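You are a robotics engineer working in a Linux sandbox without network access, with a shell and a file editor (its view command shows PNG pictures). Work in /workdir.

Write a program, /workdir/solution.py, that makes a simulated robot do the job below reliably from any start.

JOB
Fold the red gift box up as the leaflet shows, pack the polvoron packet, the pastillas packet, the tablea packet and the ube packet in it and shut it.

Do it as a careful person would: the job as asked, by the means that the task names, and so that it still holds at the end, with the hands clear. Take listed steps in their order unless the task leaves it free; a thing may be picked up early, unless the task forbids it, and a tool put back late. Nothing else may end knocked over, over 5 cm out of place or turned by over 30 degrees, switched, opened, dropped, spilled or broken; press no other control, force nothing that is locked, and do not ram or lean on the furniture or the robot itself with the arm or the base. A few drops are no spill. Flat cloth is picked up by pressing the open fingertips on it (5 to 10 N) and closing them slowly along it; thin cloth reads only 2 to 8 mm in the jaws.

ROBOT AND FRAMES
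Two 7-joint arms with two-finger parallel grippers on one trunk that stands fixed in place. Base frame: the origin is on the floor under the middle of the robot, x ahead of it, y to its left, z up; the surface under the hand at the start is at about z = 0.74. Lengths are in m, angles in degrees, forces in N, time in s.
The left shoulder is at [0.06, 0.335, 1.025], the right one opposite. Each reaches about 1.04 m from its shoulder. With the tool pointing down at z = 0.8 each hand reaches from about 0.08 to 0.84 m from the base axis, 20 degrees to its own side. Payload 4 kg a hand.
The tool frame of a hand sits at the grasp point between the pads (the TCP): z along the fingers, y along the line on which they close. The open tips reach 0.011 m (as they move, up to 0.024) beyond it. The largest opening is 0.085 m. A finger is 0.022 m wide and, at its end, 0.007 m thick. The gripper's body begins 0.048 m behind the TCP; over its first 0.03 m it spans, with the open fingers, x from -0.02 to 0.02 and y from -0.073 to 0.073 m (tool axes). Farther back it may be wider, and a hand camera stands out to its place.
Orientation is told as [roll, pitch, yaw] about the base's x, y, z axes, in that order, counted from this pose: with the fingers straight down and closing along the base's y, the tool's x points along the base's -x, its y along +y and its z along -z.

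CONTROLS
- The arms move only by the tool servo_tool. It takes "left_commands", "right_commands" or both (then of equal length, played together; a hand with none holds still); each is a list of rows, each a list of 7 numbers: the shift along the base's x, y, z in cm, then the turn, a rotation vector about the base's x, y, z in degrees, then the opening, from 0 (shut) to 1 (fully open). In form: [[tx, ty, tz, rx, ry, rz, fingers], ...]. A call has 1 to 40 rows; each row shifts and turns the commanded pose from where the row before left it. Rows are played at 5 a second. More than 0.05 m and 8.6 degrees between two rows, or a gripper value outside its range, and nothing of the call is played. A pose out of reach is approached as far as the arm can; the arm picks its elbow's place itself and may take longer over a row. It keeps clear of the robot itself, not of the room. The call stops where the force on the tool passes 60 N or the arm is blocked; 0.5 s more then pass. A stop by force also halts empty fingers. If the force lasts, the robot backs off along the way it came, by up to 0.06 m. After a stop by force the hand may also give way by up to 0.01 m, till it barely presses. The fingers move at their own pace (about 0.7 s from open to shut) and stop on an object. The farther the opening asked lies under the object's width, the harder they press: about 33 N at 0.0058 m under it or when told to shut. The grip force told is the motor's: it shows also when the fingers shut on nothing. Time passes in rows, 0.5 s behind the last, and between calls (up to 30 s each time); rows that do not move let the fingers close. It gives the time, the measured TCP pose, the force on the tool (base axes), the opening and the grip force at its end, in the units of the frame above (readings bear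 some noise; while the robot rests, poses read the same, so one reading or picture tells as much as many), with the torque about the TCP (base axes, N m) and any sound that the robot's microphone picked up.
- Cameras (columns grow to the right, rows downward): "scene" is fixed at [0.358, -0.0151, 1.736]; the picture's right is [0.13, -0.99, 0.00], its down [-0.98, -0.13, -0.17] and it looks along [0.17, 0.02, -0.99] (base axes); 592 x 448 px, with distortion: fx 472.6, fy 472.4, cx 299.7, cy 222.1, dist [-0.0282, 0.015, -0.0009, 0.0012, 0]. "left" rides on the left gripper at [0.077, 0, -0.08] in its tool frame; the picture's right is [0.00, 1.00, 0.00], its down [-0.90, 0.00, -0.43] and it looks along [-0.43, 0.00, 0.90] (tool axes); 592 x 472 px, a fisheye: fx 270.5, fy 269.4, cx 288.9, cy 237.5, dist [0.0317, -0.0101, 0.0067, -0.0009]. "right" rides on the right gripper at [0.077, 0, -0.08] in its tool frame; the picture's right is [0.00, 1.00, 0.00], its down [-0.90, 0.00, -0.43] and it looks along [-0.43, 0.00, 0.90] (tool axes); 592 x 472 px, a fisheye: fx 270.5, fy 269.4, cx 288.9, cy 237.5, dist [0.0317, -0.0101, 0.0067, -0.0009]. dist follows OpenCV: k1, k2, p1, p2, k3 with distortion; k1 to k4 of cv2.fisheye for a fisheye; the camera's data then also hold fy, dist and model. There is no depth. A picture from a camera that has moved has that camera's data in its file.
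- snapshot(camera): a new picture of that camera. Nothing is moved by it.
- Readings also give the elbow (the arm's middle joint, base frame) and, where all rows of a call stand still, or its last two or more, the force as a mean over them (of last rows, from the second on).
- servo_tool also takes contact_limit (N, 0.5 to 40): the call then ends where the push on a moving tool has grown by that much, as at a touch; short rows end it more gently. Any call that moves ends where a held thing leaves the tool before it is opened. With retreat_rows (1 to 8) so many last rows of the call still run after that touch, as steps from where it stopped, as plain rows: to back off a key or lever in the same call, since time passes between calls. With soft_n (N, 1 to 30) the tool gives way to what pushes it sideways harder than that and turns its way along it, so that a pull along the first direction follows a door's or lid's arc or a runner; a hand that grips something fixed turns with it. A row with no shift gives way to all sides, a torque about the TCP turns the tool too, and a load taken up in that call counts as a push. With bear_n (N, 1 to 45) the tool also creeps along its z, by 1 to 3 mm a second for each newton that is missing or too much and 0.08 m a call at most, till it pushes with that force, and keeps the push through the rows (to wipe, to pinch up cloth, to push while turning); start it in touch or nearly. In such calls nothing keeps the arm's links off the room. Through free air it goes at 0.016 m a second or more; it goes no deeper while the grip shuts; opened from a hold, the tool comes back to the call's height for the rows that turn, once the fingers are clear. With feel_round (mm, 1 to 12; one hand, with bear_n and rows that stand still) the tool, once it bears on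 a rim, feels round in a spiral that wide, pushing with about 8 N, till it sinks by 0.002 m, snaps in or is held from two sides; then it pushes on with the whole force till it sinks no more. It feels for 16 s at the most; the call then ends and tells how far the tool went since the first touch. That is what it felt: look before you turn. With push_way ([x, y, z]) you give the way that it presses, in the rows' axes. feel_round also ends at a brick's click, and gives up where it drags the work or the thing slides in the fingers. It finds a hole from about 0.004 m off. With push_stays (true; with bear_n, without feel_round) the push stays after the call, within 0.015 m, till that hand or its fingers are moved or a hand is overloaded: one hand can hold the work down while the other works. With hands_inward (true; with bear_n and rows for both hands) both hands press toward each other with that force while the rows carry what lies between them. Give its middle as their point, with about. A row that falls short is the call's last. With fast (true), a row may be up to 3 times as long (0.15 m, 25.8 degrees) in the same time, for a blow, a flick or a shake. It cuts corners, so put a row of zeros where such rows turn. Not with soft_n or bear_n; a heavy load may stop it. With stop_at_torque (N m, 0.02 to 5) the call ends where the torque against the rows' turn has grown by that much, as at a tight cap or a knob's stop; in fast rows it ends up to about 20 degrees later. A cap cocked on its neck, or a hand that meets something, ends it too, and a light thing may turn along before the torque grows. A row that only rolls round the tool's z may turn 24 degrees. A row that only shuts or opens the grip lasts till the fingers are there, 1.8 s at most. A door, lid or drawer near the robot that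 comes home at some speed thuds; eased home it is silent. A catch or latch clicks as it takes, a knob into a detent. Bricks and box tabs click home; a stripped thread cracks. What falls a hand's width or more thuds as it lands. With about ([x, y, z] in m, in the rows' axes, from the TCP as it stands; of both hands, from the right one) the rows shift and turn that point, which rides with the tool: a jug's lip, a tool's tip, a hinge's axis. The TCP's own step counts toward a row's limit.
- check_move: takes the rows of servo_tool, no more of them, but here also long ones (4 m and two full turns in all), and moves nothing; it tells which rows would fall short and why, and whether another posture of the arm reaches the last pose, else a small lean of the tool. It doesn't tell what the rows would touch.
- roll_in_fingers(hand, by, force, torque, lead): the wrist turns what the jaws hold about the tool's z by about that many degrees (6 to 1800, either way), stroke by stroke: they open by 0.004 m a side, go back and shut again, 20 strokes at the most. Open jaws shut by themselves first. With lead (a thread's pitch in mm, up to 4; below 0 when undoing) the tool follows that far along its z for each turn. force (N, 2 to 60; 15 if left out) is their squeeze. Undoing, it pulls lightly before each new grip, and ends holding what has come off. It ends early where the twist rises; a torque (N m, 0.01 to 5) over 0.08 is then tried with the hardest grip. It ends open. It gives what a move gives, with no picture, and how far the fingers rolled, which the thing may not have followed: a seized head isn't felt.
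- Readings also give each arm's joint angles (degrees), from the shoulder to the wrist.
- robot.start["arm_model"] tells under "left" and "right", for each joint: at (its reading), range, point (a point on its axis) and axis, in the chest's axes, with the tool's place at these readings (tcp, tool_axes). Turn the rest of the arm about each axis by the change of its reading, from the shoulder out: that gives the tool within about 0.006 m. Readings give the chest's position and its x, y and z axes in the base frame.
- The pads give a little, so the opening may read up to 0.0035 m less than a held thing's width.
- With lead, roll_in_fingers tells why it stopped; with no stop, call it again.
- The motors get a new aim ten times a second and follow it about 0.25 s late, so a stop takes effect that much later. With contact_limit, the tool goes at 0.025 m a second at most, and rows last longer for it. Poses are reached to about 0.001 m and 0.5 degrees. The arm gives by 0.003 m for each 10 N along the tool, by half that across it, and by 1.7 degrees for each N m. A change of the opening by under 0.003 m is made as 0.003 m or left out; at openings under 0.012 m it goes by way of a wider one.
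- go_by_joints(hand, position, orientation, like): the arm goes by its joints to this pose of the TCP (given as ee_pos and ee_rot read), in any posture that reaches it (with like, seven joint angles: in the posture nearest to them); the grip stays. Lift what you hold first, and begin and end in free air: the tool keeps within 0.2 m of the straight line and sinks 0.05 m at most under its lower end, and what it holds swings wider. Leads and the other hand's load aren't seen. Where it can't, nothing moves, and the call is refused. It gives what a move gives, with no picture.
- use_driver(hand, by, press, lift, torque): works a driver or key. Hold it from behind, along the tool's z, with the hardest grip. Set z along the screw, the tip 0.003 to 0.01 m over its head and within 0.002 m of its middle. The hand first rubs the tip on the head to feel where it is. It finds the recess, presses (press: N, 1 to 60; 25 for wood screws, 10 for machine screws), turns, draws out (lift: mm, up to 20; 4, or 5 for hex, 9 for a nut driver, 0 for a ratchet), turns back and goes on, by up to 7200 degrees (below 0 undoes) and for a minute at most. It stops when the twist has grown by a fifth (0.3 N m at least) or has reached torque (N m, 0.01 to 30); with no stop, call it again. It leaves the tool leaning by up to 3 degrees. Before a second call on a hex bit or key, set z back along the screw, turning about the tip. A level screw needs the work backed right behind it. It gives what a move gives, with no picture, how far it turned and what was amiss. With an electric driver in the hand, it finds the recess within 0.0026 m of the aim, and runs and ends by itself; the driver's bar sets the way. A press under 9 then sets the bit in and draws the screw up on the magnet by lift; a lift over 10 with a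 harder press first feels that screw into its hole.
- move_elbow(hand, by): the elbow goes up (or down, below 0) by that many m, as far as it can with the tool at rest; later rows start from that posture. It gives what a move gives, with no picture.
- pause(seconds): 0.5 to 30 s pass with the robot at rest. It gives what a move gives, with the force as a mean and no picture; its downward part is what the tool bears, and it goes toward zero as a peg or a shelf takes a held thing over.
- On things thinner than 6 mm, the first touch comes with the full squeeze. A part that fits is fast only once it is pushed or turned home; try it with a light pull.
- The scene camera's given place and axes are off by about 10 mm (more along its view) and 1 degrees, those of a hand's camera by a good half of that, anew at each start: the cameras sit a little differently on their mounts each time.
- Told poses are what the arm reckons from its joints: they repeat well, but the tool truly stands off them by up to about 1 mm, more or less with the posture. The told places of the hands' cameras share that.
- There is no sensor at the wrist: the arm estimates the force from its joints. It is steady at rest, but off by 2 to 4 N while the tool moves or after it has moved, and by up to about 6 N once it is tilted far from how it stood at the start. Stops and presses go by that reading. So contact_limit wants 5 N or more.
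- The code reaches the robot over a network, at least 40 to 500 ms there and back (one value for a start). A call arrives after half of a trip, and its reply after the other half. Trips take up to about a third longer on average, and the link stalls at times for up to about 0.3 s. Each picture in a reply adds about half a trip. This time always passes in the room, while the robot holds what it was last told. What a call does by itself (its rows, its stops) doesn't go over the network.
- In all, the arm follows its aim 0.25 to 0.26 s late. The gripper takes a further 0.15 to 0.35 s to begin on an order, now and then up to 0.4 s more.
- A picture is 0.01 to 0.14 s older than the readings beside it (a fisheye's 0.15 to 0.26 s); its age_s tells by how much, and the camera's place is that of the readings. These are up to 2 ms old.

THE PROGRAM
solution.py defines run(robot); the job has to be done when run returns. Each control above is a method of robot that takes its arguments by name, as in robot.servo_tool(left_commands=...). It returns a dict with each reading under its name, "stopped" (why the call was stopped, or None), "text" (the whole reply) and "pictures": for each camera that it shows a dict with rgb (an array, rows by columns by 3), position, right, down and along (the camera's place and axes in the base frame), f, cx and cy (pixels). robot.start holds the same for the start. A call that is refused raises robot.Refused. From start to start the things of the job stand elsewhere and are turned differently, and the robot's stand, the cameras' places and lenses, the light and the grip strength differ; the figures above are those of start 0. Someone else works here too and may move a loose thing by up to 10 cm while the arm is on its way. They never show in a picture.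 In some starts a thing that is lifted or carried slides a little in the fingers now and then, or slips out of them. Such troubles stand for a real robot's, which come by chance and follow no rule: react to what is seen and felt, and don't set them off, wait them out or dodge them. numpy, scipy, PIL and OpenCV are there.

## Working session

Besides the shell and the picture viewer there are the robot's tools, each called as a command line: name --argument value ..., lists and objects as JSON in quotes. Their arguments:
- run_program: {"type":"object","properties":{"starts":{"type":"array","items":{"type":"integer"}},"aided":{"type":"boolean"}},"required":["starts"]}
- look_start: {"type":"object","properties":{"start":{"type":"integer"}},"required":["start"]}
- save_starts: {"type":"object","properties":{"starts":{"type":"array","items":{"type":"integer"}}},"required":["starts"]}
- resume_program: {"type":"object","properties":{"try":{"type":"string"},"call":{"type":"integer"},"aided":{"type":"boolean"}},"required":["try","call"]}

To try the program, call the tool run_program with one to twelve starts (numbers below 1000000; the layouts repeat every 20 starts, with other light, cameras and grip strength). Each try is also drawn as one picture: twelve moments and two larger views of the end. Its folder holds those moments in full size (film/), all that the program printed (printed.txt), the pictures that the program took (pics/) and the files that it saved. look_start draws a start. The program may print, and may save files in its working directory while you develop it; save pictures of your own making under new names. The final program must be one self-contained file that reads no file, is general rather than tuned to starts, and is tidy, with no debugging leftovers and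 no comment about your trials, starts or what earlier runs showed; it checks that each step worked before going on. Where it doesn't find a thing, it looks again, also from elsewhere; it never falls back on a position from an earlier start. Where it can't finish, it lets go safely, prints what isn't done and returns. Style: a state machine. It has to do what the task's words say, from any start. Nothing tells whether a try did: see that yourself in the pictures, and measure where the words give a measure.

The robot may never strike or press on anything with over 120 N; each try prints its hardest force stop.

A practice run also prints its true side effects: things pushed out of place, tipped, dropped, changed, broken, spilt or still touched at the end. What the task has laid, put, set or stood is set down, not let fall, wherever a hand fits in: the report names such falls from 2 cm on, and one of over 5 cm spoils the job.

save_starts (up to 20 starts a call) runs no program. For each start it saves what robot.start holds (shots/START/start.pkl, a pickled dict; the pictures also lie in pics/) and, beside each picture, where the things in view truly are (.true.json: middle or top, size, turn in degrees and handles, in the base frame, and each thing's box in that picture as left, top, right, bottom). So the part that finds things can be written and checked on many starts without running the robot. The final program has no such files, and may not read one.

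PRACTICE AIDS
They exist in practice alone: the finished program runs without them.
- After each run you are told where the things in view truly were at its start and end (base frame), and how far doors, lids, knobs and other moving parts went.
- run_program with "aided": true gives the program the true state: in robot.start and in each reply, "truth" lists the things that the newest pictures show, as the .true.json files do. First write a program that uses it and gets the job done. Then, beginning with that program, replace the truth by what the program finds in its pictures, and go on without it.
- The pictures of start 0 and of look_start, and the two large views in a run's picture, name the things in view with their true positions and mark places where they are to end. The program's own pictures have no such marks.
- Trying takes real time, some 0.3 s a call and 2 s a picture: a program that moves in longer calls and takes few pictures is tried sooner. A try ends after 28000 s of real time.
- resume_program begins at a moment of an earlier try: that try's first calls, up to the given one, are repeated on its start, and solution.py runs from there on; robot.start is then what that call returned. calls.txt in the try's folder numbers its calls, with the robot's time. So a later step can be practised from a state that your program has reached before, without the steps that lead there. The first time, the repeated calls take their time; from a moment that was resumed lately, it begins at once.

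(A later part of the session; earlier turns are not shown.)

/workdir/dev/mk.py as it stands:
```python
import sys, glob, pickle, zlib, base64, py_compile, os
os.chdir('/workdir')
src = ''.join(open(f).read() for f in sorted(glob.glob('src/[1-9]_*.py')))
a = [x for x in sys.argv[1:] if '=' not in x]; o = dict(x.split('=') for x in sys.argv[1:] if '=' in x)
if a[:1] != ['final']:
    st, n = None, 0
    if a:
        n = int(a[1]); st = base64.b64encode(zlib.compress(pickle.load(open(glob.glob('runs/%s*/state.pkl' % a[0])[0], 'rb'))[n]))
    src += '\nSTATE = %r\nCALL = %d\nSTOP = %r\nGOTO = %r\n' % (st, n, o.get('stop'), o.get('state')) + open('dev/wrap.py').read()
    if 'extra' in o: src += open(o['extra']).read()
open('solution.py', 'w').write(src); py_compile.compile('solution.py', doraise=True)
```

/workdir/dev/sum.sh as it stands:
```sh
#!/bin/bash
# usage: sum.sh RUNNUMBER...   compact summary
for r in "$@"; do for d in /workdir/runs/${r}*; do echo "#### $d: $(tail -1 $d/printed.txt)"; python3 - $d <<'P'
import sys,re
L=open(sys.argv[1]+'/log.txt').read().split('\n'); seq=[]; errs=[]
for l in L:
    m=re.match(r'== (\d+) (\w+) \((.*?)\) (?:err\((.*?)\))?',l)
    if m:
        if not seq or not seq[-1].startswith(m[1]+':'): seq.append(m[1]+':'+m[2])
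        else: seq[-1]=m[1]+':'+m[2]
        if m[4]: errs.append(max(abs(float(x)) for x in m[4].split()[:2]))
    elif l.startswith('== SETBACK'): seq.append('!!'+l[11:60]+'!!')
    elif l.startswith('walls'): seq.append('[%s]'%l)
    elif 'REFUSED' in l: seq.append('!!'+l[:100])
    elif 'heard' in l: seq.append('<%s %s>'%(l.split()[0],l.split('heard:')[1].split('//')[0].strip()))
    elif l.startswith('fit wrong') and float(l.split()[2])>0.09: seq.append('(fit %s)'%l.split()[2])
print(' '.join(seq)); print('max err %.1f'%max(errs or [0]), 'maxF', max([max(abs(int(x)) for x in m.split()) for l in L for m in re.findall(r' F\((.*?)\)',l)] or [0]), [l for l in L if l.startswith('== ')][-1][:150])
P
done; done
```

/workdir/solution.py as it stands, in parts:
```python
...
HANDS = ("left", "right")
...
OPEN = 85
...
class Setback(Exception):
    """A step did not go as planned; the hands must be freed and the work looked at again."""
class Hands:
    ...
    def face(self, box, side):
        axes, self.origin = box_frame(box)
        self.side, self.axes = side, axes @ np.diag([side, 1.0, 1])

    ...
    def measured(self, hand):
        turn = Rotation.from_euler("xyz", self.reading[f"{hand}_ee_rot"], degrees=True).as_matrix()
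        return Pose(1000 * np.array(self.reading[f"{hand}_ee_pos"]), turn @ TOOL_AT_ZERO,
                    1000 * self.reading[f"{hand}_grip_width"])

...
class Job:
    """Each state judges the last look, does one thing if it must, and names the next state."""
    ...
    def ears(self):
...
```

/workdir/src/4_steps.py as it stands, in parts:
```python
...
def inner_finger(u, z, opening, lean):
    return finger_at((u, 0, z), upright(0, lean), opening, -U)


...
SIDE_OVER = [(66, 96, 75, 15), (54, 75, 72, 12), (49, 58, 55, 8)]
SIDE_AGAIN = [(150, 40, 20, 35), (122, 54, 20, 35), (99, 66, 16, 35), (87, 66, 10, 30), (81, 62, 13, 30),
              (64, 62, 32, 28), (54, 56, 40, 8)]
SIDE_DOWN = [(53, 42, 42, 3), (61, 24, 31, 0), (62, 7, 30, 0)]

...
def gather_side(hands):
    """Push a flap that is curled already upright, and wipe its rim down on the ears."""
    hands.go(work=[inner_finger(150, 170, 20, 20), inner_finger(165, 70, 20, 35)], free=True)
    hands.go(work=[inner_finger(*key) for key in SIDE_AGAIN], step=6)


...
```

resume_program --try "066_start21" --call 147 --aided true

```text
start 21: the program ran to its end; ended at 500 s after 89 calls; force stops 0; side effects: none; picture: runs/074_start21/film.png
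truly, at the start (base frame, m): red gift box middle [0.476, 0.006, 0.741], turned -93.0 degrees; polvoron packet middle [0.434, 0.3, 0.751], turned -98.0 degrees; red gift box inside top [0.48, 0.006, 0.743], turned -93.0 degrees; pastillas packet middle [0.599, 0.321, 0.75], turned -95.0 degrees; tablea packet middle [0.449, -0.297, 0.752], turned -86.0 degrees; ube packet middle [0.56, -0.273, 0.749], turned -115.0 degrees; red gift box right inner wall middle [0.467, -0.188, 0.741], turned to 0.0 degrees (shut 90.0, open 0.0); red gift box right wall top middle [0.468, -0.153, 0.741], turned to 0.0 degrees (shut 90.0, open 0.0); red gift box right outer wall middle [0.47, -0.119, 0.741], turned to -0.0 degrees (shut 90.0, open 0.0); red gift box right back ear middle [0.559, -0.114, 0.741], turned to 0.0 degrees (shut 90.0, open 0.0); red gift box right front ear middle [0.381, -0.105, 0.741], turned to -0.0 degrees (shut 90.0, open 0.0); red gift box right lid wing middle [0.651, -0.108, 0.741], turned to 0.0 degrees (shut 90.0, open 0.0); red gift box back wall middle [0.567, 0.002, 0.741], turned to -0.0 degrees (shut 90.0, open 0.0); red gift box left inner wall middle [0.486, 0.2, 0.741], turned to 0.0 degrees (shut 90.0, open 0.0); red gift box left wall top middle [0.484, 0.166, 0.741], turned to 0.0 degrees (shut 90.0, open 0.0); red gift box left outer wall middle [0.482, 0.131, 0.741], turned to -0.0 degrees (shut 90.0, open 0.0)
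truly, at the end (base frame, m): red gift box middle [0.484, -0.006, 0.741], turned -87.0 degrees; polvoron packet middle [0.434, 0.3, 0.751], turned -98.0 degrees; red gift box inside top [0.488, -0.006, 0.743], turned -87.0 degrees; pastillas packet middle [0.599, 0.321, 0.75], turned -95.0 degrees; tablea packet middle [0.449, -0.297, 0.752], turned -86.0 degrees; ube packet middle [0.56, -0.273, 0.749], turned -115.0 degrees; red gift box left lid wing middle [0.585, 0.104, 0.852], turned to -1.2 degrees (shut 90.0, open 0.0); red gift box right lid wing middle [0.595, -0.107, 0.852], turned to -1.0 degrees (shut 90.0, open 0.0); red gift box right wall top middle [0.49, -0.141, 0.793], turned to 34.5 degrees (shut 90.0, open 0.0); red gift box right inner wall middle [0.489, -0.112, 0.808], turned to 73.0 degrees (shut 90.0, open 0.0); red gift box left inner wall middle [0.474, 0.187, 0.743], turned to 0.5 degrees (shut 90.0, open 0.0); red gift box right outer wall middle [0.489, -0.12, 0.766], turned to 49.9 degrees (shut 90.0, open 0.0); red gift box left back ear middle [0.521, 0.09, 0.777], turned to 79.8 degrees (shut 90.0, open 0.0); red gift box right front ear middle [0.44, -0.101, 0.78], turned to 83.9 degrees (shut 90.0, open 0.0); red gift box left wall top middle [0.476, 0.153, 0.742], turned to 0.9 degrees (shut 90.0, open 0.0); red gift box right back ear middle [0.53, -0.098, 0.777], turned to 82.4 degrees (shut 90.0, open 0.0)
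truly, parts that move: red gift box right inner wall turns from 90 (shut) to 0 (open) degrees: 0 at the start, 0 to 125.1 on the way, 73 at the end; red gift box right wall top turns from 90 (shut) to 0 (open) degrees: 0 at the start, 0 to 60.6 on the way, 34.5 at the end; red gift box right outer wall turns from 90 (shut) to 0 (open) degrees: -0 at the start, -0 to 90.4 on the way, 49.9 at the end; red gift box right back ear turns from 90 (shut) to 0 (open) degrees: 0 at the start, 0 to 90.1 on the way, 82.4 at the end; red gift box right front ear turns from 90 (shut) to 0 (open) degrees: -0 at the start, -0 to 90.1 on the way, 83.9 at the end; red gift box right lid wing turns from 90 (shut) to 0 (open) degrees: 0 at the start, -1.1 to 0 on the way, -1 at the end; red gift box back wall turns from 90 (shut) to 0 (open) degrees: -0 at the start, -0 to 92.3 on the way, 74.7 at the end; red gift box left inner wall turns from 90 (shut) to 0 (open) degrees: 0 at the start, 0 to 0.6 on the way, 0.5 at the end
sides: test: jammed
Not finished: could not lock the right side; stopped at the step 'sides'.
```

```bash
cd /workdir; dev/sum.sh 074; grep -A20 "gather_side" runs/074_start21/log.txt | cut -c1-150 | head -22
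```

```text
#### /workdir/runs/074_start21: Not finished: could not lock the right side; stopped at the step 'sides'.
154:sides 234:sides 236:end
max err 1.5 maxF 30 == 236 end (483 -6 2.7) err(-1.5 0.3 -0.3) F 66/64 B 76/75 Lid -16/-16 LFE 93/84 LBE 84/80 LWg -5/-1 RFE 85/84 RBE 90/82 RW 50/50 RR 55/34 RI 45/73
171 gather_side:1517  R(189 -1 82) F(1 -4 -1) w20 j106,29,39,157 box(-0 -3 0)  
172 gather_side:1518  R(175 -0 53) F(0 -3 0) w20 j107,32,34,155 box(-1 -3 0)  
173 gather_side:1518  R(147 -1 67) F(2 -4 -1) w20 j107,31,33,152 box(-1 -4 0) RW 66 
174 gather_side:1518  R(123 0 80) F(2 -3 -2) w16 j106,30,33,149 box(-1 -4 0) RFE 89 RW 86 
175 gather_side:1518  R(108 -1 84) F(4 -3 1) w10 j106,30,33,144 box(-3 -4 0) LFE 91 RBE 90 RW 90 
176 gather_side:1518  R(103 0 82) F(4 -4 6) w15 j106,30,33,144 box(-4 -4 0) LBE 92 RR 30 
177 gather_side:1518  R(93 -0 76) F(5 -4 2) w35 j105,31,32,141 box(-4 -4 0) RR 36 
178 gather_side:1518  R(81 -1 76) F(0 -3 1) w40 j98,34,46,127 box(-2 -5 -1) tilt1 RI 82 RR 38 RW 87 
179 seat_tabs:889  R(81 -0 31) F(0 -2 1) w30 j95,38,47,121 box(-1 -4 0) LBE 90 RI 114 RR 46 RW 89 
180 seat_tabs:893  R(83 -0 32) F(-0 -2 -0) w22 j96,38,47,121 box(-0 -4 0) RI 121 
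181 seat_tabs:893  R(85 -0 33) F(-1 -2 -1) w20 j96,38,47,122 box(-0 -4 0) RI 124 
182 seat_tabs:893  R(86 -0 33) F(-1 -1 -1) w16 j96,38,46,122 box(-0 -4 0) LFE 90 RI 125 
183 seat_tabs:893  R(88 0 34) F(-2 -2 -1) w22 j96,38,47,122 box(1 -3 0) RI 122 RR 49 stopped in row 3 (right hand): the held thing left the tool; the 
184 seat_tabs:893  L(-90 -2 33) F(1 -0 -1) w3 j110,-105,-44,78 R(89 0 34) F(-2 -2 -0) w13 j96,38,46,122 box(1 -4 0) RR 53 
185 seat_tabs:893  R(91 0 34) F(-1 -2 -1) w10 j96,38,47,122 box(1 -4 1) RR 58 
186 seat_tabs:896  R(91 0 34) F(-1 -2 -1) w9 j96,38,47,122 box(1 -4 0) tilt1 RI 119 RR 60 
187 seat_tabs:898  R(89 0 114) F(-1 -2 -1) w0 j92,33,57,126 box(-0 -3 1) RBE 88 RFE 86 RI 73 RR 34 RW 52 
188 seat_tabs:900  R(90 0 96) F(-0 -0 1) w0 j94,34,54,125 box(-0 -3 1) RI 78 RW 50 
189 seat_tabs:901  R(89 -0 89) F(3 -4 18) w0 j94,35,53,124 box(-0 -4 1) RI 84 RR 37 
190 seat_tabs:902  R(101 -10 151) F(0 -2 0) w0 j93,30,60,128 box(-0 -4 0) RI 73 RR 34 
191 gather_side:1517  R(190 -0 83) F(1 -3 0) w20 j106,27,38,159 box(-0 -4 0)  
192 gather_side:1518  R(176 0 51) F(1 -2 0) w20 j107,30,34,157 box(-0 -4 0)  
```

```bash
cd /workdir; python3 - <<'E'
p='src/4_steps.py'; s=open(p).read()
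old=s[s.index("SIDE_AGAIN = "):s.index("SIDE_DOWN = ")]
s=s.replace(old,'''SIDE_AGAIN = [(80, 90, OPEN, 42), (52, 94, OPEN, 36), (25, 88, OPEN, 25), (49, 58, 55, 8)]
''')
s=s.replace("[inner_finger(150, 170, 20, 20), inner_finger(165, 70, 20, 35)]","[inner_finger(120, 210, OPEN, 36), inner_finger(100, 130, OPEN, 42)]")
s=s.replace("Push a flap that is curled already upright, and wipe its rim down on the ears.","Take a flap that is curled already between the open fingers.")
open(p,'w').write(s)
E
cat > dev/x.py <<'E'

_sides = Job.sides
def first_sides(job):
    Job.sides = _sides
    job.hands.face(job.box, -1 if job.latched == ['right'] else 1); job.hands.aims = {h: job.hands.measured(h) for h in HANDS}
    raise Setback('test: jammed')
Job.sides = first_sides
E
python3 dev/mk.py 066_start20 125 stop=pack extra=dev/x.py; sed -i 's/^CALL = 125/CALL = 148/' solution.py
```

```text
(no output)
```

resume_program --try "066_start20" --call 148 --aided true

```text
start 20: the program ran to its end; ended at 565 s after 83 calls; force stops 0; side effects: none; picture: runs/075_start20/film.png
truly, at the start (base frame, m): red gift box middle [0.475, -0.033, 0.741], turned -65.0 degrees; polvoron packet middle [0.429, 0.309, 0.751], turned -70.0 degrees; red gift box inside top [0.478, -0.031, 0.743], turned -65.0 degrees; pastillas packet middle [0.553, 0.265, 0.75], turned -67.0 degrees; tablea packet middle [0.425, -0.326, 0.752], turned -103.0 degrees; ube packet middle [0.588, -0.296, 0.749], turned -91.0 degrees; red gift box left back ear middle [0.505, 0.111, 0.741], turned to 0.0 degrees (shut 90.0, open 0.0); red gift box left lid wing middle [0.592, 0.14, 0.741], turned to 0.0 degrees (shut 90.0, open 0.0); red gift box left inner wall middle [0.391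, 0.143, 0.741], turned to 0.0 degrees (shut 90.0, open 0.0); red gift box left wall top middle [0.406, 0.112, 0.741], turned to 0.0 degrees (shut 90.0, open 0.0); red gift box left outer wall middle [0.421, 0.08, 0.741], turned to -0.0 degrees (shut 90.0, open 0.0); red gift box right inner wall middle [0.558, -0.208, 0.741], turned to 0.0 degrees (shut 90.0, open 0.0); red gift box right front ear middle [0.444, -0.176, 0.741], turned to -0.0 degrees (shut 90.0, open 0.0); red gift box right wall top middle [0.543, -0.177, 0.741], turned to 0.0 degrees (shut 90.0, open 0.0); red gift box right outer wall middle [0.528, -0.146, 0.741], turned to -0.0 degrees (shut 90.0, open 0.0); red gift box back wall middle [0.557, 0.006, 0.741], turned to -0.0 degrees (shut 90.0, open 0.0)
truly, at the end (base frame, m): red gift box middle [0.482, -0.004, 0.741], turned -90.0 degrees; polvoron packet middle [0.429, 0.309, 0.751], turned -70.0 degrees; red gift box inside top [0.486, -0.004, 0.743], turned -90.0 degrees; pastillas packet middle [0.553, 0.265, 0.75], turned -67.0 degrees; tablea packet middle [0.425, -0.326, 0.752], turned -103.0 degrees; ube packet middle [0.588, -0.296, 0.749], turned -91.0 degrees; red gift box right lid wing middle [0.558, -0.109, 0.86], turned to -1.1 degrees (shut 90.0, open 0.0); red gift box left lid wing middle [0.559, 0.101, 0.86], turned to -1.1 degrees (shut 90.0, open 0.0); red gift box left wall top middle [0.482, 0.087, 0.805], turned to 90.3 degrees (shut 90.0, open 0.0); red gift box right wall top middle [0.481, -0.094, 0.805], turned to 84.7 degrees (shut 90.0, open 0.0); red gift box tuck flap middle [0.584, -0.004, 0.941], turned to -1.2 degrees (shut 90.0, open 0.0); red gift box left outer wall middle [0.482, 0.09, 0.773], turned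 to 89.6 degrees (shut 90.0, open 0.0); red gift box right outer wall middle [0.481, -0.097, 0.773], turned to 89.6 degrees (shut 90.0, open 0.0); red gift box right inner wall middle [0.481, -0.09, 0.774], turned to 94.6 degrees (shut 90.0, open 0.0); red gift box left inner wall middle [0.482, 0.083, 0.773], turned to 89.1 degrees (shut 90.0, open 0.0); red gift box right back ear middle [0.514, -0.094, 0.772], turned to 89.5 degrees (shut 90.0, open 0.0)
truly, parts that move: red gift box left back ear turns from 90 (shut) to 0 (open) degrees: 0 at the start, 0 to 91.5 on the way, 89.5 at the end; red gift box left lid wing turns from 90 (shut) to 0 (open) degrees: 0 at the start, -1.4 to 0 on the way, -1.1 at the end; red gift box left inner wall turns from 90 (shut) to 0 (open) degrees: 0 at the start, 0 to 99.6 on the way, 89.1 at the end; red gift box left wall top turns from 90 (shut) to 0 (open) degrees: 0 at the start, 0 to 99.3 on the way, 90.3 at the end; red gift box left outer wall turns from 90 (shut) to 0 (open) degrees: -0 at the start, -0 to 90.4 on the way, 89.6 at the end; red gift box right inner wall turns from 90 (shut) to 0 (open) degrees: 0 at the start, 0 to 109.9 on the way, 94.6 at the end; red gift box right front ear turns from 90 (shut) to 0 (open) degrees: -0 at the start, -0 to 90 on the way, 89.5 at the end; red gift box right wall top turns from 90 (shut) to 0 (open) degrees: 0 at the start, 0 to 99.1 on the way, 84.7 at the end
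sides: test: jammed
Not finished: dev stop; stopped at the step 'pack'.
```

```bash
cd /workdir; dev/sum.sh 075; grep -A3 "gather_side" runs/075_start20/log.txt | cut -c1-150 | head -12; python3 dev/mk.py
```

```text
#### /workdir/runs/075_start20: Not finished: dev stop; stopped at the step 'pack'.
155:sides <190 click, click> 200:sides [walls 87 89 d0.5 y0.1 0.060] <220 click, click> 229:pack 231:end
max err 1.9 maxF 39 == 231 end (483 -4 -0.5) err(0.7 -0.2 -0.5) Lid -15/-17
180 gather_side:882  R(140 -0 107) F(3 -0 1) w85 j109,26,32,155 box(1 -3 0) tilt1  
181 gather_side:883  R(83 1 75) F(1 -0 0) w55 j99,30,43,128 box(1 -3 0) tilt1 RI 62 RR 54 RW 77 
182 seat_tabs:888  R(81 -0 32) F(0 -0 3) w31 j96,35,45,121 box(-0 -4 -1) tilt1 RBE 90 RI 82 RR 78 RW 90 
183 seat_tabs:892  R(83 -1 33) F(2 -0 0) w24 j96,35,45,120 box(-0 -4 -1) tilt1 RI 90 RR 75 
184 seat_tabs:892  R(86 0 34) F(1 -1 0) w19 j97,35,45,121 box(-0 -4 -1) tilt1 RI 95 stopped in row 3 (right hand): the held thing left the tool; the c
```

run_program --starts '[30,31,32,33,34,35,36,37,38,39]' --aided true

```text
start 30: the program ran to its end; ended at 632 s after 322 calls; force stops 0; side effects: none; picture: runs/076_start30/film.png
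truly, at the start (base frame, m): red gift box middle [0.417, -0.008, 0.741], turned -120.0 degrees; polvoron packet middle [0.422, 0.264, 0.751], turned -91.0 degrees; red gift box inside top [0.421, -0.01, 0.743], turned -120.0 degrees; pastillas packet middle [0.535, 0.246, 0.75], turned -105.0 degrees; tablea packet middle [0.388, -0.314, 0.752], turned -80.0 degrees; ube packet middle [0.511, -0.325, 0.749], turned -77.0 degrees; red gift box right lid wing middle [0.519, -0.19, 0.741], turned to 0.0 degrees (shut 90.0, open 0.0); red gift box right back ear middle [0.435, -0.153, 0.741], turned to 0.0 degrees (shut 90.0, open 0.0); red gift box lid middle [0.572, -0.098, 0.741], turned to -0.0 degrees (shut 90.0, open 0.0); red gift box tuck flap middle [0.646, -0.141, 0.741], turned to -0.0 degrees (shut 90.0, open 0.0); red gift box left front ear middle [0.399, 0.137, 0.741], turned to -0.0 degrees (shut 90.0, open 0.0); red gift box left wall top middle [0.498, 0.13, 0.741], turned to 0.0 degrees (shut 90.0, open 0.0); red gift box left outer wall middle [0.48, 0.1, 0.741], turned to -0.0 degrees (shut 90.0, open 0.0); red gift box left inner wall middle [0.515, 0.16, 0.741], turned to 0.0 degrees (shut 90.0, open 0.0); red gift box right inner wall middle [0.319, -0.175, 0.741], turned to 0.0 degrees (shut 90.0, open 0.0); red gift box right wall top middle [0.336, -0.146, 0.741], turned to 0.0 degrees (shut 90.0, open 0.0)
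truly, at the end (base frame, m): red gift box left wall top middle [0.487, 0.069, 0.804], turned to 91.0 degrees (shut 90.0, open 0.0); red gift box right wall top middle [0.485, -0.111, 0.805], turned to 85.5 degrees (shut 90.0, open 0.0); red gift box left outer wall middle [0.487, 0.073, 0.773], turned to 89.6 degrees (shut 90.0, open 0.0); red gift box right outer wall middle [0.484, -0.114, 0.773], turned to 89.6 degrees (shut 90.0, open 0.0); red gift box right lid wing middle [0.486, -0.102, 0.779], turned to 90.8 degrees (shut 90.0, open 0.0); red gift box left lid wing middle [0.488, 0.06, 0.779], turned to 92.3 degrees (shut 90.0, open 0.0); red gift box right inner wall middle [0.485, -0.107, 0.774], turned to 93.9 degrees (shut 90.0, open 0.0); red gift box left inner wall middle [0.487, 0.066, 0.773], turned to 88.3 degrees (shut 90.0, open 0.0); red gift box lid middle [0.486, -0.021, 0.802], turned to 91.4 degrees (shut 90.0, open 0.0); red gift box back wall middle [0.544, -0.022, 0.773], turned to 90.9 degrees (shut 90.0, open 0.0); red gift box front wall middle [0.427, -0.02, 0.773], turned to 89.5 degrees (shut 90.0, open 0.0); box leaflet middle [0.849, 0.009, 0.873], turned -88.0 degrees
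truly, parts that move: red gift box right lid wing turns from 90 (shut) to 0 (open) degrees: 0 at the start, -1.5 to 171.2 on the way, 90.8 at the end; red gift box right back ear turns from 90 (shut) to 0 (open) degrees: 0 at the start, -33.2 to 155.7 on the way, 89.5 at the end; red gift box lid turns from 90 (shut) to 0 (open) degrees: -0 at the start, -44.1 to 91.5 on the way, 91.4 at the end; red gift box tuck flap turns from 90 (shut) to 0 (open) degrees: -0 at the start, -1.4 to 111.3 on the way, 88.1 at the end; red gift box left front ear turns from 90 (shut) to 0 (open) degrees: -0 at the start, -0 to 163.5 on the way, 89.5 at the end; red gift box left wall top turns from 90 (shut) to 0 (open) degrees: 0 at the start, 0 to 99.3 on the way, 91 at the end; red gift box left outer wall turns from 90 (shut) to 0 (open) degrees: -0 at the start, -0 to 90.4 on the way, 89.6 at the end; red gift box left inner wall turns from 90 (shut) to 0 (open) degrees: 0 at the start, 0 to 109.5 on the way, 88.3 at the end
The box is folded, packed and shut.

start 31: the program ran to its end; ended at 733 s after 332 calls; force stops 0; side effects: none; picture: runs/076_start31/film.png
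truly, at the start (base frame, m): red gift box middle [0.429, -0.093, 0.741], turned -86.0 degrees; polvoron packet middle [0.377, 0.235, 0.751], turned -96.0 degrees; red gift box inside top [0.433, -0.093, 0.743], turned -86.0 degrees; pastillas packet middle [0.52, 0.2, 0.75], turned -90.0 degrees; tablea packet middle [0.404, -0.392, 0.752], turned -71.0 degrees; ube packet middle [0.533, -0.369, 0.749], turned -78.0 degrees; red gift box right inner wall middle [0.442, -0.287, 0.741], turned to 0.0 degrees (shut 90.0, open 0.0); red gift box right wall top middle [0.44, -0.253, 0.741], turned to 0.0 degrees (shut 90.0, open 0.0); red gift box left back ear middle [0.51, 0.029, 0.741], turned to 0.0 degrees (shut 90.0, open 0.0); red gift box left lid wing middle [0.601, 0.024, 0.741], turned to 0.0 degrees (shut 90.0, open 0.0); red gift box right outer wall middle [0.437, -0.218, 0.741], turned to -0.0 degrees (shut 90.0, open 0.0); red gift box right back ear middle [0.526, -0.203, 0.741], turned to 0.0 degrees (shut 90.0, open 0.0); red gift box left wall top middle [0.418, 0.066, 0.741], turned to 0.0 degrees (shut 90.0, open 0.0); red gift box left outer wall middle [0.42, 0.032, 0.741], turned to -0.0 degrees (shut 90.0, open 0.0); red gift box left inner wall middle [0.416, 0.101, 0.741], turned to 0.0 degrees (shut 90.0, open 0.0); red gift box back wall middle [0.519, -0.087, 0.741], turned to -0.0 degrees (shut 90.0, open 0.0)
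truly, at the end (base frame, m): red gift box middle [0.477, 0.004, 0.741], turned -89.0 degrees; red gift box left wall top middle [0.476, 0.094, 0.805], turned to 88.9 degrees (shut 90.0, open 0.0); red gift box right wall top middle [0.478, -0.086, 0.805], turned to 90.0 degrees (shut 90.0, open 0.0); red gift box left outer wall middle [0.476, 0.098, 0.773], turned to 89.6 degrees (shut 90.0, open 0.0); red gift box right outer wall middle [0.478, -0.09, 0.773], turned to 89.6 degrees (shut 90.0, open 0.0); red gift box left lid wing middle [0.476, 0.085, 0.779], turned to 91.8 degrees (shut 90.0, open 0.0); red gift box left inner wall middle [0.476, 0.09, 0.774], turned to 90.4 degrees (shut 90.0, open 0.0); red gift box right lid wing middle [0.478, -0.077, 0.779], turned to 92.3 degrees (shut 90.0, open 0.0); red gift box right inner wall middle [0.478, -0.082, 0.774], turned to 89.4 degrees (shut 90.0, open 0.0); red gift box lid middle [0.477, 0.004, 0.802], turned to 91.1 degrees (shut 90.0, open 0.0); red gift box back wall middle [0.535, 0.005, 0.773], turned to 91.2 degrees (shut 90.0, open 0.0); red gift box tuck flap middle [0.42, 0.003, 0.772], turned to 88.5 degrees (shut 90.0, open 0.0); red gift box front wall middle [0.417, 0.003, 0.773], turned to 89.2 degrees (shut 90.0, open 0.0); box leaflet middle [0.824, -0.041, 0.873], turned -81.0 degrees
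truly, parts that move: red gift box right inner wall turns from 90 (shut) to 0 (open) degrees: 0 at the start, 0 to 100 on the way, 89.4 at the end; red gift box right wall top turns from 90 (shut) to 0 (open) degrees: 0 at the start, 0 to 97.5 on the way, 90 at the end; red gift box left back ear turns from 90 (shut) to 0 (open) degrees: 0 at the start, -12.5 to 159 on the way, 89.5 at the end; red gift box left lid wing turns from 90 (shut) to 0 (open) degrees: 0 at the start, -1.4 to 172 on the way, 91.8 at the end; red gift box right outer wall turns from 90 (shut) to 0 (open) degrees: -0 at the start, -0 to 90.4 on the way, 89.6 at the end; red gift box right back ear turns from 90 (shut) to 0 (open) degrees: 0 at the start, -33 to 158 on the way, 89.5 at the end; red gift box left wall top turns from 90 (shut) to 0 (open) degrees: 0 at the start, 0 to 98.3 on the way, 88.9 at the end; red gift box left outer wall turns from 90 (shut) to 0 (open) degrees: -0 at the start, -0 to 90.4 on the way, 89.6 at the end
The box is folded, packed and shut.

start 32: the program ran to its end; ended at 733 s after 329 calls; force stops 0; side effects: none; picture: runs/076_start32/film.png
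truly, at the start (base frame, m): red gift box middle [0.429, 0.021, 0.741], turned -61.0 degrees; polvoron packet middle [0.406, 0.324, 0.751], turned -89.0 degrees; red gift box inside top [0.433, 0.023, 0.743], turned -61.0 degrees; pastillas packet middle [0.547, 0.298, 0.75], turned -68.0 degrees; tablea packet middle [0.416, -0.26, 0.752], turned -84.0 degrees; ube packet middle [0.52, -0.262, 0.749], turned -93.0 degrees; red gift box left lid wing middle [0.537, 0.2, 0.741], turned to 0.0 degrees (shut 90.0, open 0.0); red gift box left back ear middle [0.452, 0.166, 0.741], turned to 0.0 degrees (shut 90.0, open 0.0); red gift box lid middle [0.587, 0.108, 0.741], turned to -0.0 degrees (shut 90.0, open 0.0); red gift box back wall middle [0.509, 0.065, 0.741], turned to -0.0 degrees (shut 90.0, open 0.0); red gift box left outer wall middle [0.369, 0.131, 0.741], turned to -0.0 degrees (shut 90.0, open 0.0); red gift box left wall top middle [0.352, 0.162, 0.741], turned to 0.0 degrees (shut 90.0, open 0.0); red gift box right front ear middle [0.407, -0.123, 0.741], turned to -0.0 degrees (shut 90.0, open 0.0); red gift box right outer wall middle [0.489, -0.088, 0.741], turned to -0.0 degrees (shut 90.0, open 0.0); red gift box left inner wall middle [0.336, 0.192, 0.741], turned to 0.0 degrees (shut 90.0, open 0.0); red gift box right wall top middle [0.506, -0.119, 0.741], turned to 0.0 degrees (shut 90.0, open 0.0)
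truly, at the end (base frame, m): red gift box left wall top middle [0.49, 0.092, 0.805], turned to 85.9 degrees (shut 90.0, open 0.0); red gift box right wall top middle [0.493, -0.088, 0.805], turned to 86.6 degrees (shut 90.0, open 0.0); red gift box left outer wall middle [0.49, 0.096, 0.773], turned to 89.6 degrees (shut 90.0, open 0.0); red gift box right outer wall middle [0.493, -0.091, 0.773], turned to 89.6 degrees (shut 90.0, open 0.0); red gift box left lid wing middle [0.491, 0.084, 0.779], turned to 90.7 degrees (shut 90.0, open 0.0); red gift box right lid wing middle [0.493, -0.079, 0.779], turned to 91.3 degrees (shut 90.0, open 0.0); red gift box left inner wall middle [0.49, 0.088, 0.774], turned to 93.4 degrees (shut 90.0, open 0.0); red gift box right inner wall middle [0.493, -0.084, 0.774], turned to 92.7 degrees (shut 90.0, open 0.0); red gift box lid middle [0.492, 0.002, 0.802], turned to 91.2 degrees (shut 90.0, open 0.0); red gift box back wall middle [0.55, 0.003, 0.773], turned to 91.1 degrees (shut 90.0, open 0.0); red gift box front wall middle [0.432, 0.001, 0.773], turned to 89.3 degrees (shut 90.0, open 0.0); box leaflet middle [0.863, 0.0, 0.873], turned -94.0 degrees
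truly, parts that move: red gift box left lid wing turns from 90 (shut) to 0 (open) degrees: 0 at the start, -1.8 to 171.9 on the way, 90.7 at the end; red gift box left back ear turns from 90 (shut) to 0 (open) degrees: 0 at the start, -30 to 155.9 on the way, 89.5 at the end; red gift box lid turns from 90 (shut) to 0 (open) degrees: -0 at the start, -36.8 to 91.2 on the way, 91.2 at the end; red gift box back wall turns from 90 (shut) to 0 (open) degrees: -0 at the start, -0.4 to 144.5 on the way, 91.1 at the end; red gift box left outer wall turns from 90 (shut) to 0 (open) degrees: -0 at the start, -0 to 90.4 on the way, 89.6 at the end; red gift box left wall top turns from 90 (shut) to 0 (open) degrees: 0 at the start, 0 to 99.1 on the way, 85.9 at the end; red gift box right front ear turns from 90 (shut) to 0 (open) degrees: -0 at the start, -0 to 162.5 on the way, 89.5 at the end; red gift box right outer wall turns from 90 (shut) to 0 (open) degrees: -0 at the start, -0 to 90.4 on the way, 89.6 at the end
The box is folded, packed and shut.

start 33: the program ran to its end; ended at 684 s after 327 calls; force stops 0; side effects: none; picture: runs/076_start33/film.png
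truly, at the start (base frame, m): red gift box middle [0.485, 0.007, 0.741], turned -73.0 degrees; polvoron packet middle [0.427, 0.299, 0.751], turned -102.0 degrees; red gift box inside top [0.489, 0.008, 0.743], turned -73.0 degrees; pastillas packet middle [0.563, 0.249, 0.75], turned -120.0 degrees; tablea packet middle [0.451, -0.318, 0.752], turned -115.0 degrees; ube packet middle [0.607, -0.337, 0.749], turned -78.0 degrees; red gift box left back ear middle [0.538, 0.144, 0.741], turned to 0.0 degrees (shut 90.0, open 0.0); red gift box left wall top middle [0.44, 0.16, 0.741], turned to 0.0 degrees (shut 90.0, open 0.0); red gift box left inner wall middle [0.43, 0.193, 0.741], turned to 0.0 degrees (shut 90.0, open 0.0); red gift box left outer wall middle [0.45, 0.127, 0.741], turned to -0.0 degrees (shut 90.0, open 0.0); red gift box left lid wing middle [0.628, 0.159, 0.741], turned to 0.0 degrees (shut 90.0, open 0.0); red gift box right inner wall middle [0.541, -0.179, 0.741], turned to 0.0 degrees (shut 90.0, open 0.0); red gift box right wall top middle [0.531, -0.146, 0.741], turned to 0.0 degrees (shut 90.0, open 0.0); red gift box right front ear middle [0.433, -0.13, 0.741], turned to -0.0 degrees (shut 90.0, open 0.0); red gift box back wall middle [0.572, 0.033, 0.741], turned to -0.0 degrees (shut 90.0, open 0.0); red gift box left front ear middle [0.367, 0.093, 0.741], turned to -0.0 degrees (shut 90.0, open 0.0)
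truly, at the end (base frame, m): red gift box right wall top middle [0.478, -0.104, 0.805], turned to 85.8 degrees (shut 90.0, open 0.0); red gift box left wall top middle [0.479, 0.077, 0.805], turned to 89.6 degrees (shut 90.0, open 0.0); red gift box right outer wall middle [0.478, -0.107, 0.773], turned to 89.6 degrees (shut 90.0, open 0.0); red gift box left outer wall middle [0.479, 0.08, 0.773], turned to 89.6 degrees (shut 90.0, open 0.0); red gift box right lid wing middle [0.479, -0.095, 0.779], turned to 91.6 degrees (shut 90.0, open 0.0); red gift box right inner wall middle [0.478, -0.1, 0.774], turned to 93.6 degrees (shut 90.0, open 0.0); red gift box left lid wing middle [0.48, 0.068, 0.779], turned to 91.7 degrees (shut 90.0, open 0.0); red gift box left inner wall middle [0.479, 0.073, 0.774], turned to 89.8 degrees (shut 90.0, open 0.0); red gift box lid middle [0.479, -0.014, 0.802], turned to 91.1 degrees (shut 90.0, open 0.0); red gift box back wall middle [0.537, -0.014, 0.773], turned to 91.2 degrees (shut 90.0, open 0.0); red gift box tuck flap middle [0.422, -0.013, 0.772], turned to 88.5 degrees (shut 90.0, open 0.0); red gift box front wall middle [0.419, -0.013, 0.773], turned to 89.2 degrees (shut 90.0, open 0.0)
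truly, parts that move: red gift box left back ear turns from 90 (shut) to 0 (open) degrees: 0 at the start, -32.6 to 155.2 on the way, 89.5 at the end; red gift box left wall top turns from 90 (shut) to 0 (open) degrees: 0 at the start, 0 to 97.9 on the way, 89.6 at the end; red gift box left inner wall turns from 90 (shut) to 0 (open) degrees: 0 at the start, 0 to 100.5 on the way, 89.8 at the end; red gift box left outer wall turns from 90 (shut) to 0 (open) degrees: -0 at the start, -0 to 90.4 on the way, 89.6 at the end; red gift box left lid wing turns from 90 (shut) to 0 (open) degrees: 0 at the start, -1.8 to 171.3 on the way, 91.7 at the end; red gift box right inner wall turns from 90 (shut) to 0 (open) degrees: 0 at the start, -0.1 to 110.2 on the way, 93.6 at the end; red gift box right wall top turns from 90 (shut) to 0 (open) degrees: 0 at the start, -0.1 to 98.8 on the way, 85.8 at the end; red gift box right front ear turns from 90 (shut) to 0 (open) degrees: -0 at the start, -0 to 162.7 on the way, 89.5 at the end
The box is folded, packed and shut.

start 34: the program ran to its end; ended at 348 s after 169 calls; force stops 0; side effects: none; picture: runs/076_start34/film.png
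truly, at the start (base frame, m): red gift box middle [0.506, 0.009, 0.741], turned -81.0 degrees; polvoron packet middle [0.524, 0.308, 0.751], turned -90.0 degrees; red gift box inside top [0.51, 0.009, 0.743], turned -81.0 degrees; pastillas packet middle [0.651, 0.298, 0.75], turned -64.0 degrees; tablea packet middle [0.496, -0.282, 0.752], turned -84.0 degrees; ube packet middle [0.629, -0.246, 0.749], turned -93.0 degrees; red gift box left wall top middle [0.481, 0.166, 0.741], turned to 0.0 degrees (shut 90.0, open 0.0); red gift box left inner wall middle [0.475, 0.2, 0.741], turned to 0.0 degrees (shut 90.0, open 0.0); red gift box left outer wall middle [0.486, 0.132, 0.741], turned to -0.0 degrees (shut 90.0, open 0.0); red gift box left back ear middle [0.576, 0.138, 0.741], turned to 0.0 degrees (shut 90.0, open 0.0); red gift box left front ear middle [0.4, 0.109, 0.741], turned to -0.0 degrees (shut 90.0, open 0.0); red gift box left lid wing middle [0.667, 0.142, 0.741], turned to 0.0 degrees (shut 90.0, open 0.0); red gift box back wall middle [0.596, 0.023, 0.741], turned to -0.0 degrees (shut 90.0, open 0.0); red gift box right front ear middle [0.437, -0.12, 0.741], turned to -0.0 degrees (shut 90.0, open 0.0); red gift box right wall top middle [0.532, -0.149, 0.741], turned to 0.0 degrees (shut 90.0, open 0.0); red gift box right inner wall middle [0.538, -0.183, 0.741], turned to 0.0 degrees (shut 90.0, open 0.0)
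truly, at the end (base frame, m): red gift box middle [0.489, -0.002, 0.741], turned -90.0 degrees; polvoron packet middle [0.524, 0.308, 0.751], turned -90.0 degrees; red gift box inside top [0.493, -0.002, 0.743], turned -90.0 degrees; pastillas packet middle [0.651, 0.298, 0.75], turned -64.0 degrees; tablea packet middle [0.496, -0.282, 0.752], turned -84.0 degrees; ube packet middle [0.629, -0.246, 0.749], turned -93.0 degrees; red gift box tuck flap middle [0.587, -0.002, 0.942], turned to 0.0 degrees (shut 90.0, open 0.0); red gift box right lid wing middle [0.565, -0.107, 0.86], turned to -0.7 degrees (shut 90.0, open 0.0); red gift box lid middle [0.564, -0.002, 0.86], turned to -14.7 degrees (shut 90.0, open 0.0); red gift box right wall top middle [0.489, -0.093, 0.805], turned to 87.6 degrees (shut 90.0, open 0.0); red gift box right inner wall middle [0.489, -0.089, 0.774], turned to 91.7 degrees (shut 90.0, open 0.0); red gift box right outer wall middle [0.489, -0.096, 0.773], turned to 89.6 degrees (shut 90.0, open 0.0); red gift box right front ear middle [0.456, -0.093, 0.772], turned to 89.5 degrees (shut 90.0, open 0.0); red gift box right back ear middle [0.522, -0.092, 0.772], turned to 89.5 degrees (shut 90.0, open 0.0); red gift box front wall middle [0.429, -0.003, 0.773], turned to 89.2 degrees (shut 90.0, open 0.0); red gift box back wall middle [0.548, -0.002, 0.773], turned to 89.0 degrees (shut 90.0, open 0.0)
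truly, parts that move: red gift box left wall top turns from 90 (shut) to 0 (open) degrees: 0 at the start, 0 to 2.4 on the way, 1.2 at the end; red gift box left inner wall turns from 90 (shut) to 0 (open) degrees: 0 at the start, 0 to 1.9 on the way, 1.2 at the end; red gift box left outer wall turns from 90 (shut) to 0 (open) degrees: -0 at the start, -0 to 6.7 on the way, 0.7 at the end; red gift box left back ear turns from 90 (shut) to 0 (open) degrees: 0 at the start, -31.6 to 157.5 on the way, 80.7 at the end; red gift box left front ear turns from 90 (shut) to 0 (open) degrees: -0 at the start, -0 to 164.8 on the way, 84.5 at the end; red gift box left lid wing turns from 90 (shut) to 0 (open) degrees: 0 at the start, -1.5 to 0.1 on the way, -1.3 at the end; red gift box back wall turns from 90 (shut) to 0 (open) degrees: -0 at the start, -0.8 to 145.8 on the way, 89 at the end; red gift box right front ear turns from 90 (shut) to 0 (open) degrees: -0 at the start, -0 to 163 on the way, 89.5 at the end
Not finished: it found no way there; nothing moved; stopped at the step 'sides'.

start 35: the program ran to its end; ended at 636 s after 329 calls; force stops 0; side effects: none; picture: runs/076_start35/film.png
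truly, at the start (base frame, m): red gift box middle [0.446, -0.004, 0.741], turned -51.0 degrees; polvoron packet middle [0.454, 0.28, 0.751], turned -105.0 degrees; red gift box inside top [0.449, -0.001, 0.743], turned -51.0 degrees; pastillas packet middle [0.594, 0.296, 0.75], turned -82.0 degrees; tablea packet middle [0.47, -0.318, 0.752], turned -95.0 degrees; ube packet middle [0.572, -0.293, 0.749], turned -99.0 degrees; red gift box left lid wing middle [0.521, 0.191, 0.741], turned to 0.0 degrees (shut 90.0, open 0.0); red gift box left back ear middle [0.443, 0.143, 0.741], turned to 0.0 degrees (shut 90.0, open 0.0); red gift box lid middle [0.586, 0.109, 0.741], turned to -0.0 degrees (shut 90.0, open 0.0); red gift box back wall middle [0.517, 0.053, 0.741], turned to -0.0 degrees (shut 90.0, open 0.0); red gift box right front ear middle [0.449, -0.15, 0.741], turned to -0.0 degrees (shut 90.0, open 0.0); red gift box right inner wall middle [0.568, -0.155, 0.741], turned to 0.0 degrees (shut 90.0, open 0.0); red gift box right wall top middle [0.546, -0.128, 0.741], turned to 0.0 degrees (shut 90.0, open 0.0); red gift box tuck flap middle [0.652, 0.162, 0.741], turned to -0.0 degrees (shut 90.0, open 0.0); red gift box right outer wall middle [0.524, -0.101, 0.741], turned to -0.0 degrees (shut 90.0, open 0.0); red gift box left outer wall middle [0.368, 0.094, 0.741], turned to -0.0 degrees (shut 90.0, open 0.0)
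truly, at the end (base frame, m): red gift box left wall top middle [0.486, 0.085, 0.805], turned to 88.5 degrees (shut 90.0, open 0.0); red gift box right wall top middle [0.491, -0.096, 0.805], turned to 86.3 degrees (shut 90.0, open 0.0); red gift box left outer wall middle [0.486, 0.088, 0.773], turned to 89.6 degrees (shut 90.0, open 0.0); red gift box right outer wall middle [0.491, -0.099, 0.773], turned to 89.6 degrees (shut 90.0, open 0.0); red gift box left lid wing middle [0.487, 0.076, 0.779], turned to 92.0 degrees (shut 90.0, open 0.0); red gift box right lid wing middle [0.491, -0.087, 0.779], turned to 90.7 degrees (shut 90.0, open 0.0); red gift box left inner wall middle [0.486, 0.081, 0.774], turned to 90.8 degrees (shut 90.0, open 0.0); red gift box right inner wall middle [0.491, -0.092, 0.774], turned to 93.0 degrees (shut 90.0, open 0.0); red gift box lid middle [0.489, -0.005, 0.802], turned to 91.1 degrees (shut 90.0, open 0.0); red gift box back wall middle [0.547, -0.004, 0.773], turned to 91.2 degrees (shut 90.0, open 0.0); red gift box tuck flap middle [0.432, -0.007, 0.772], turned to 88.5 degrees (shut 90.0, open 0.0); red gift box front wall middle [0.429, -0.007, 0.773], turned to 89.2 degrees (shut 90.0, open 0.0)
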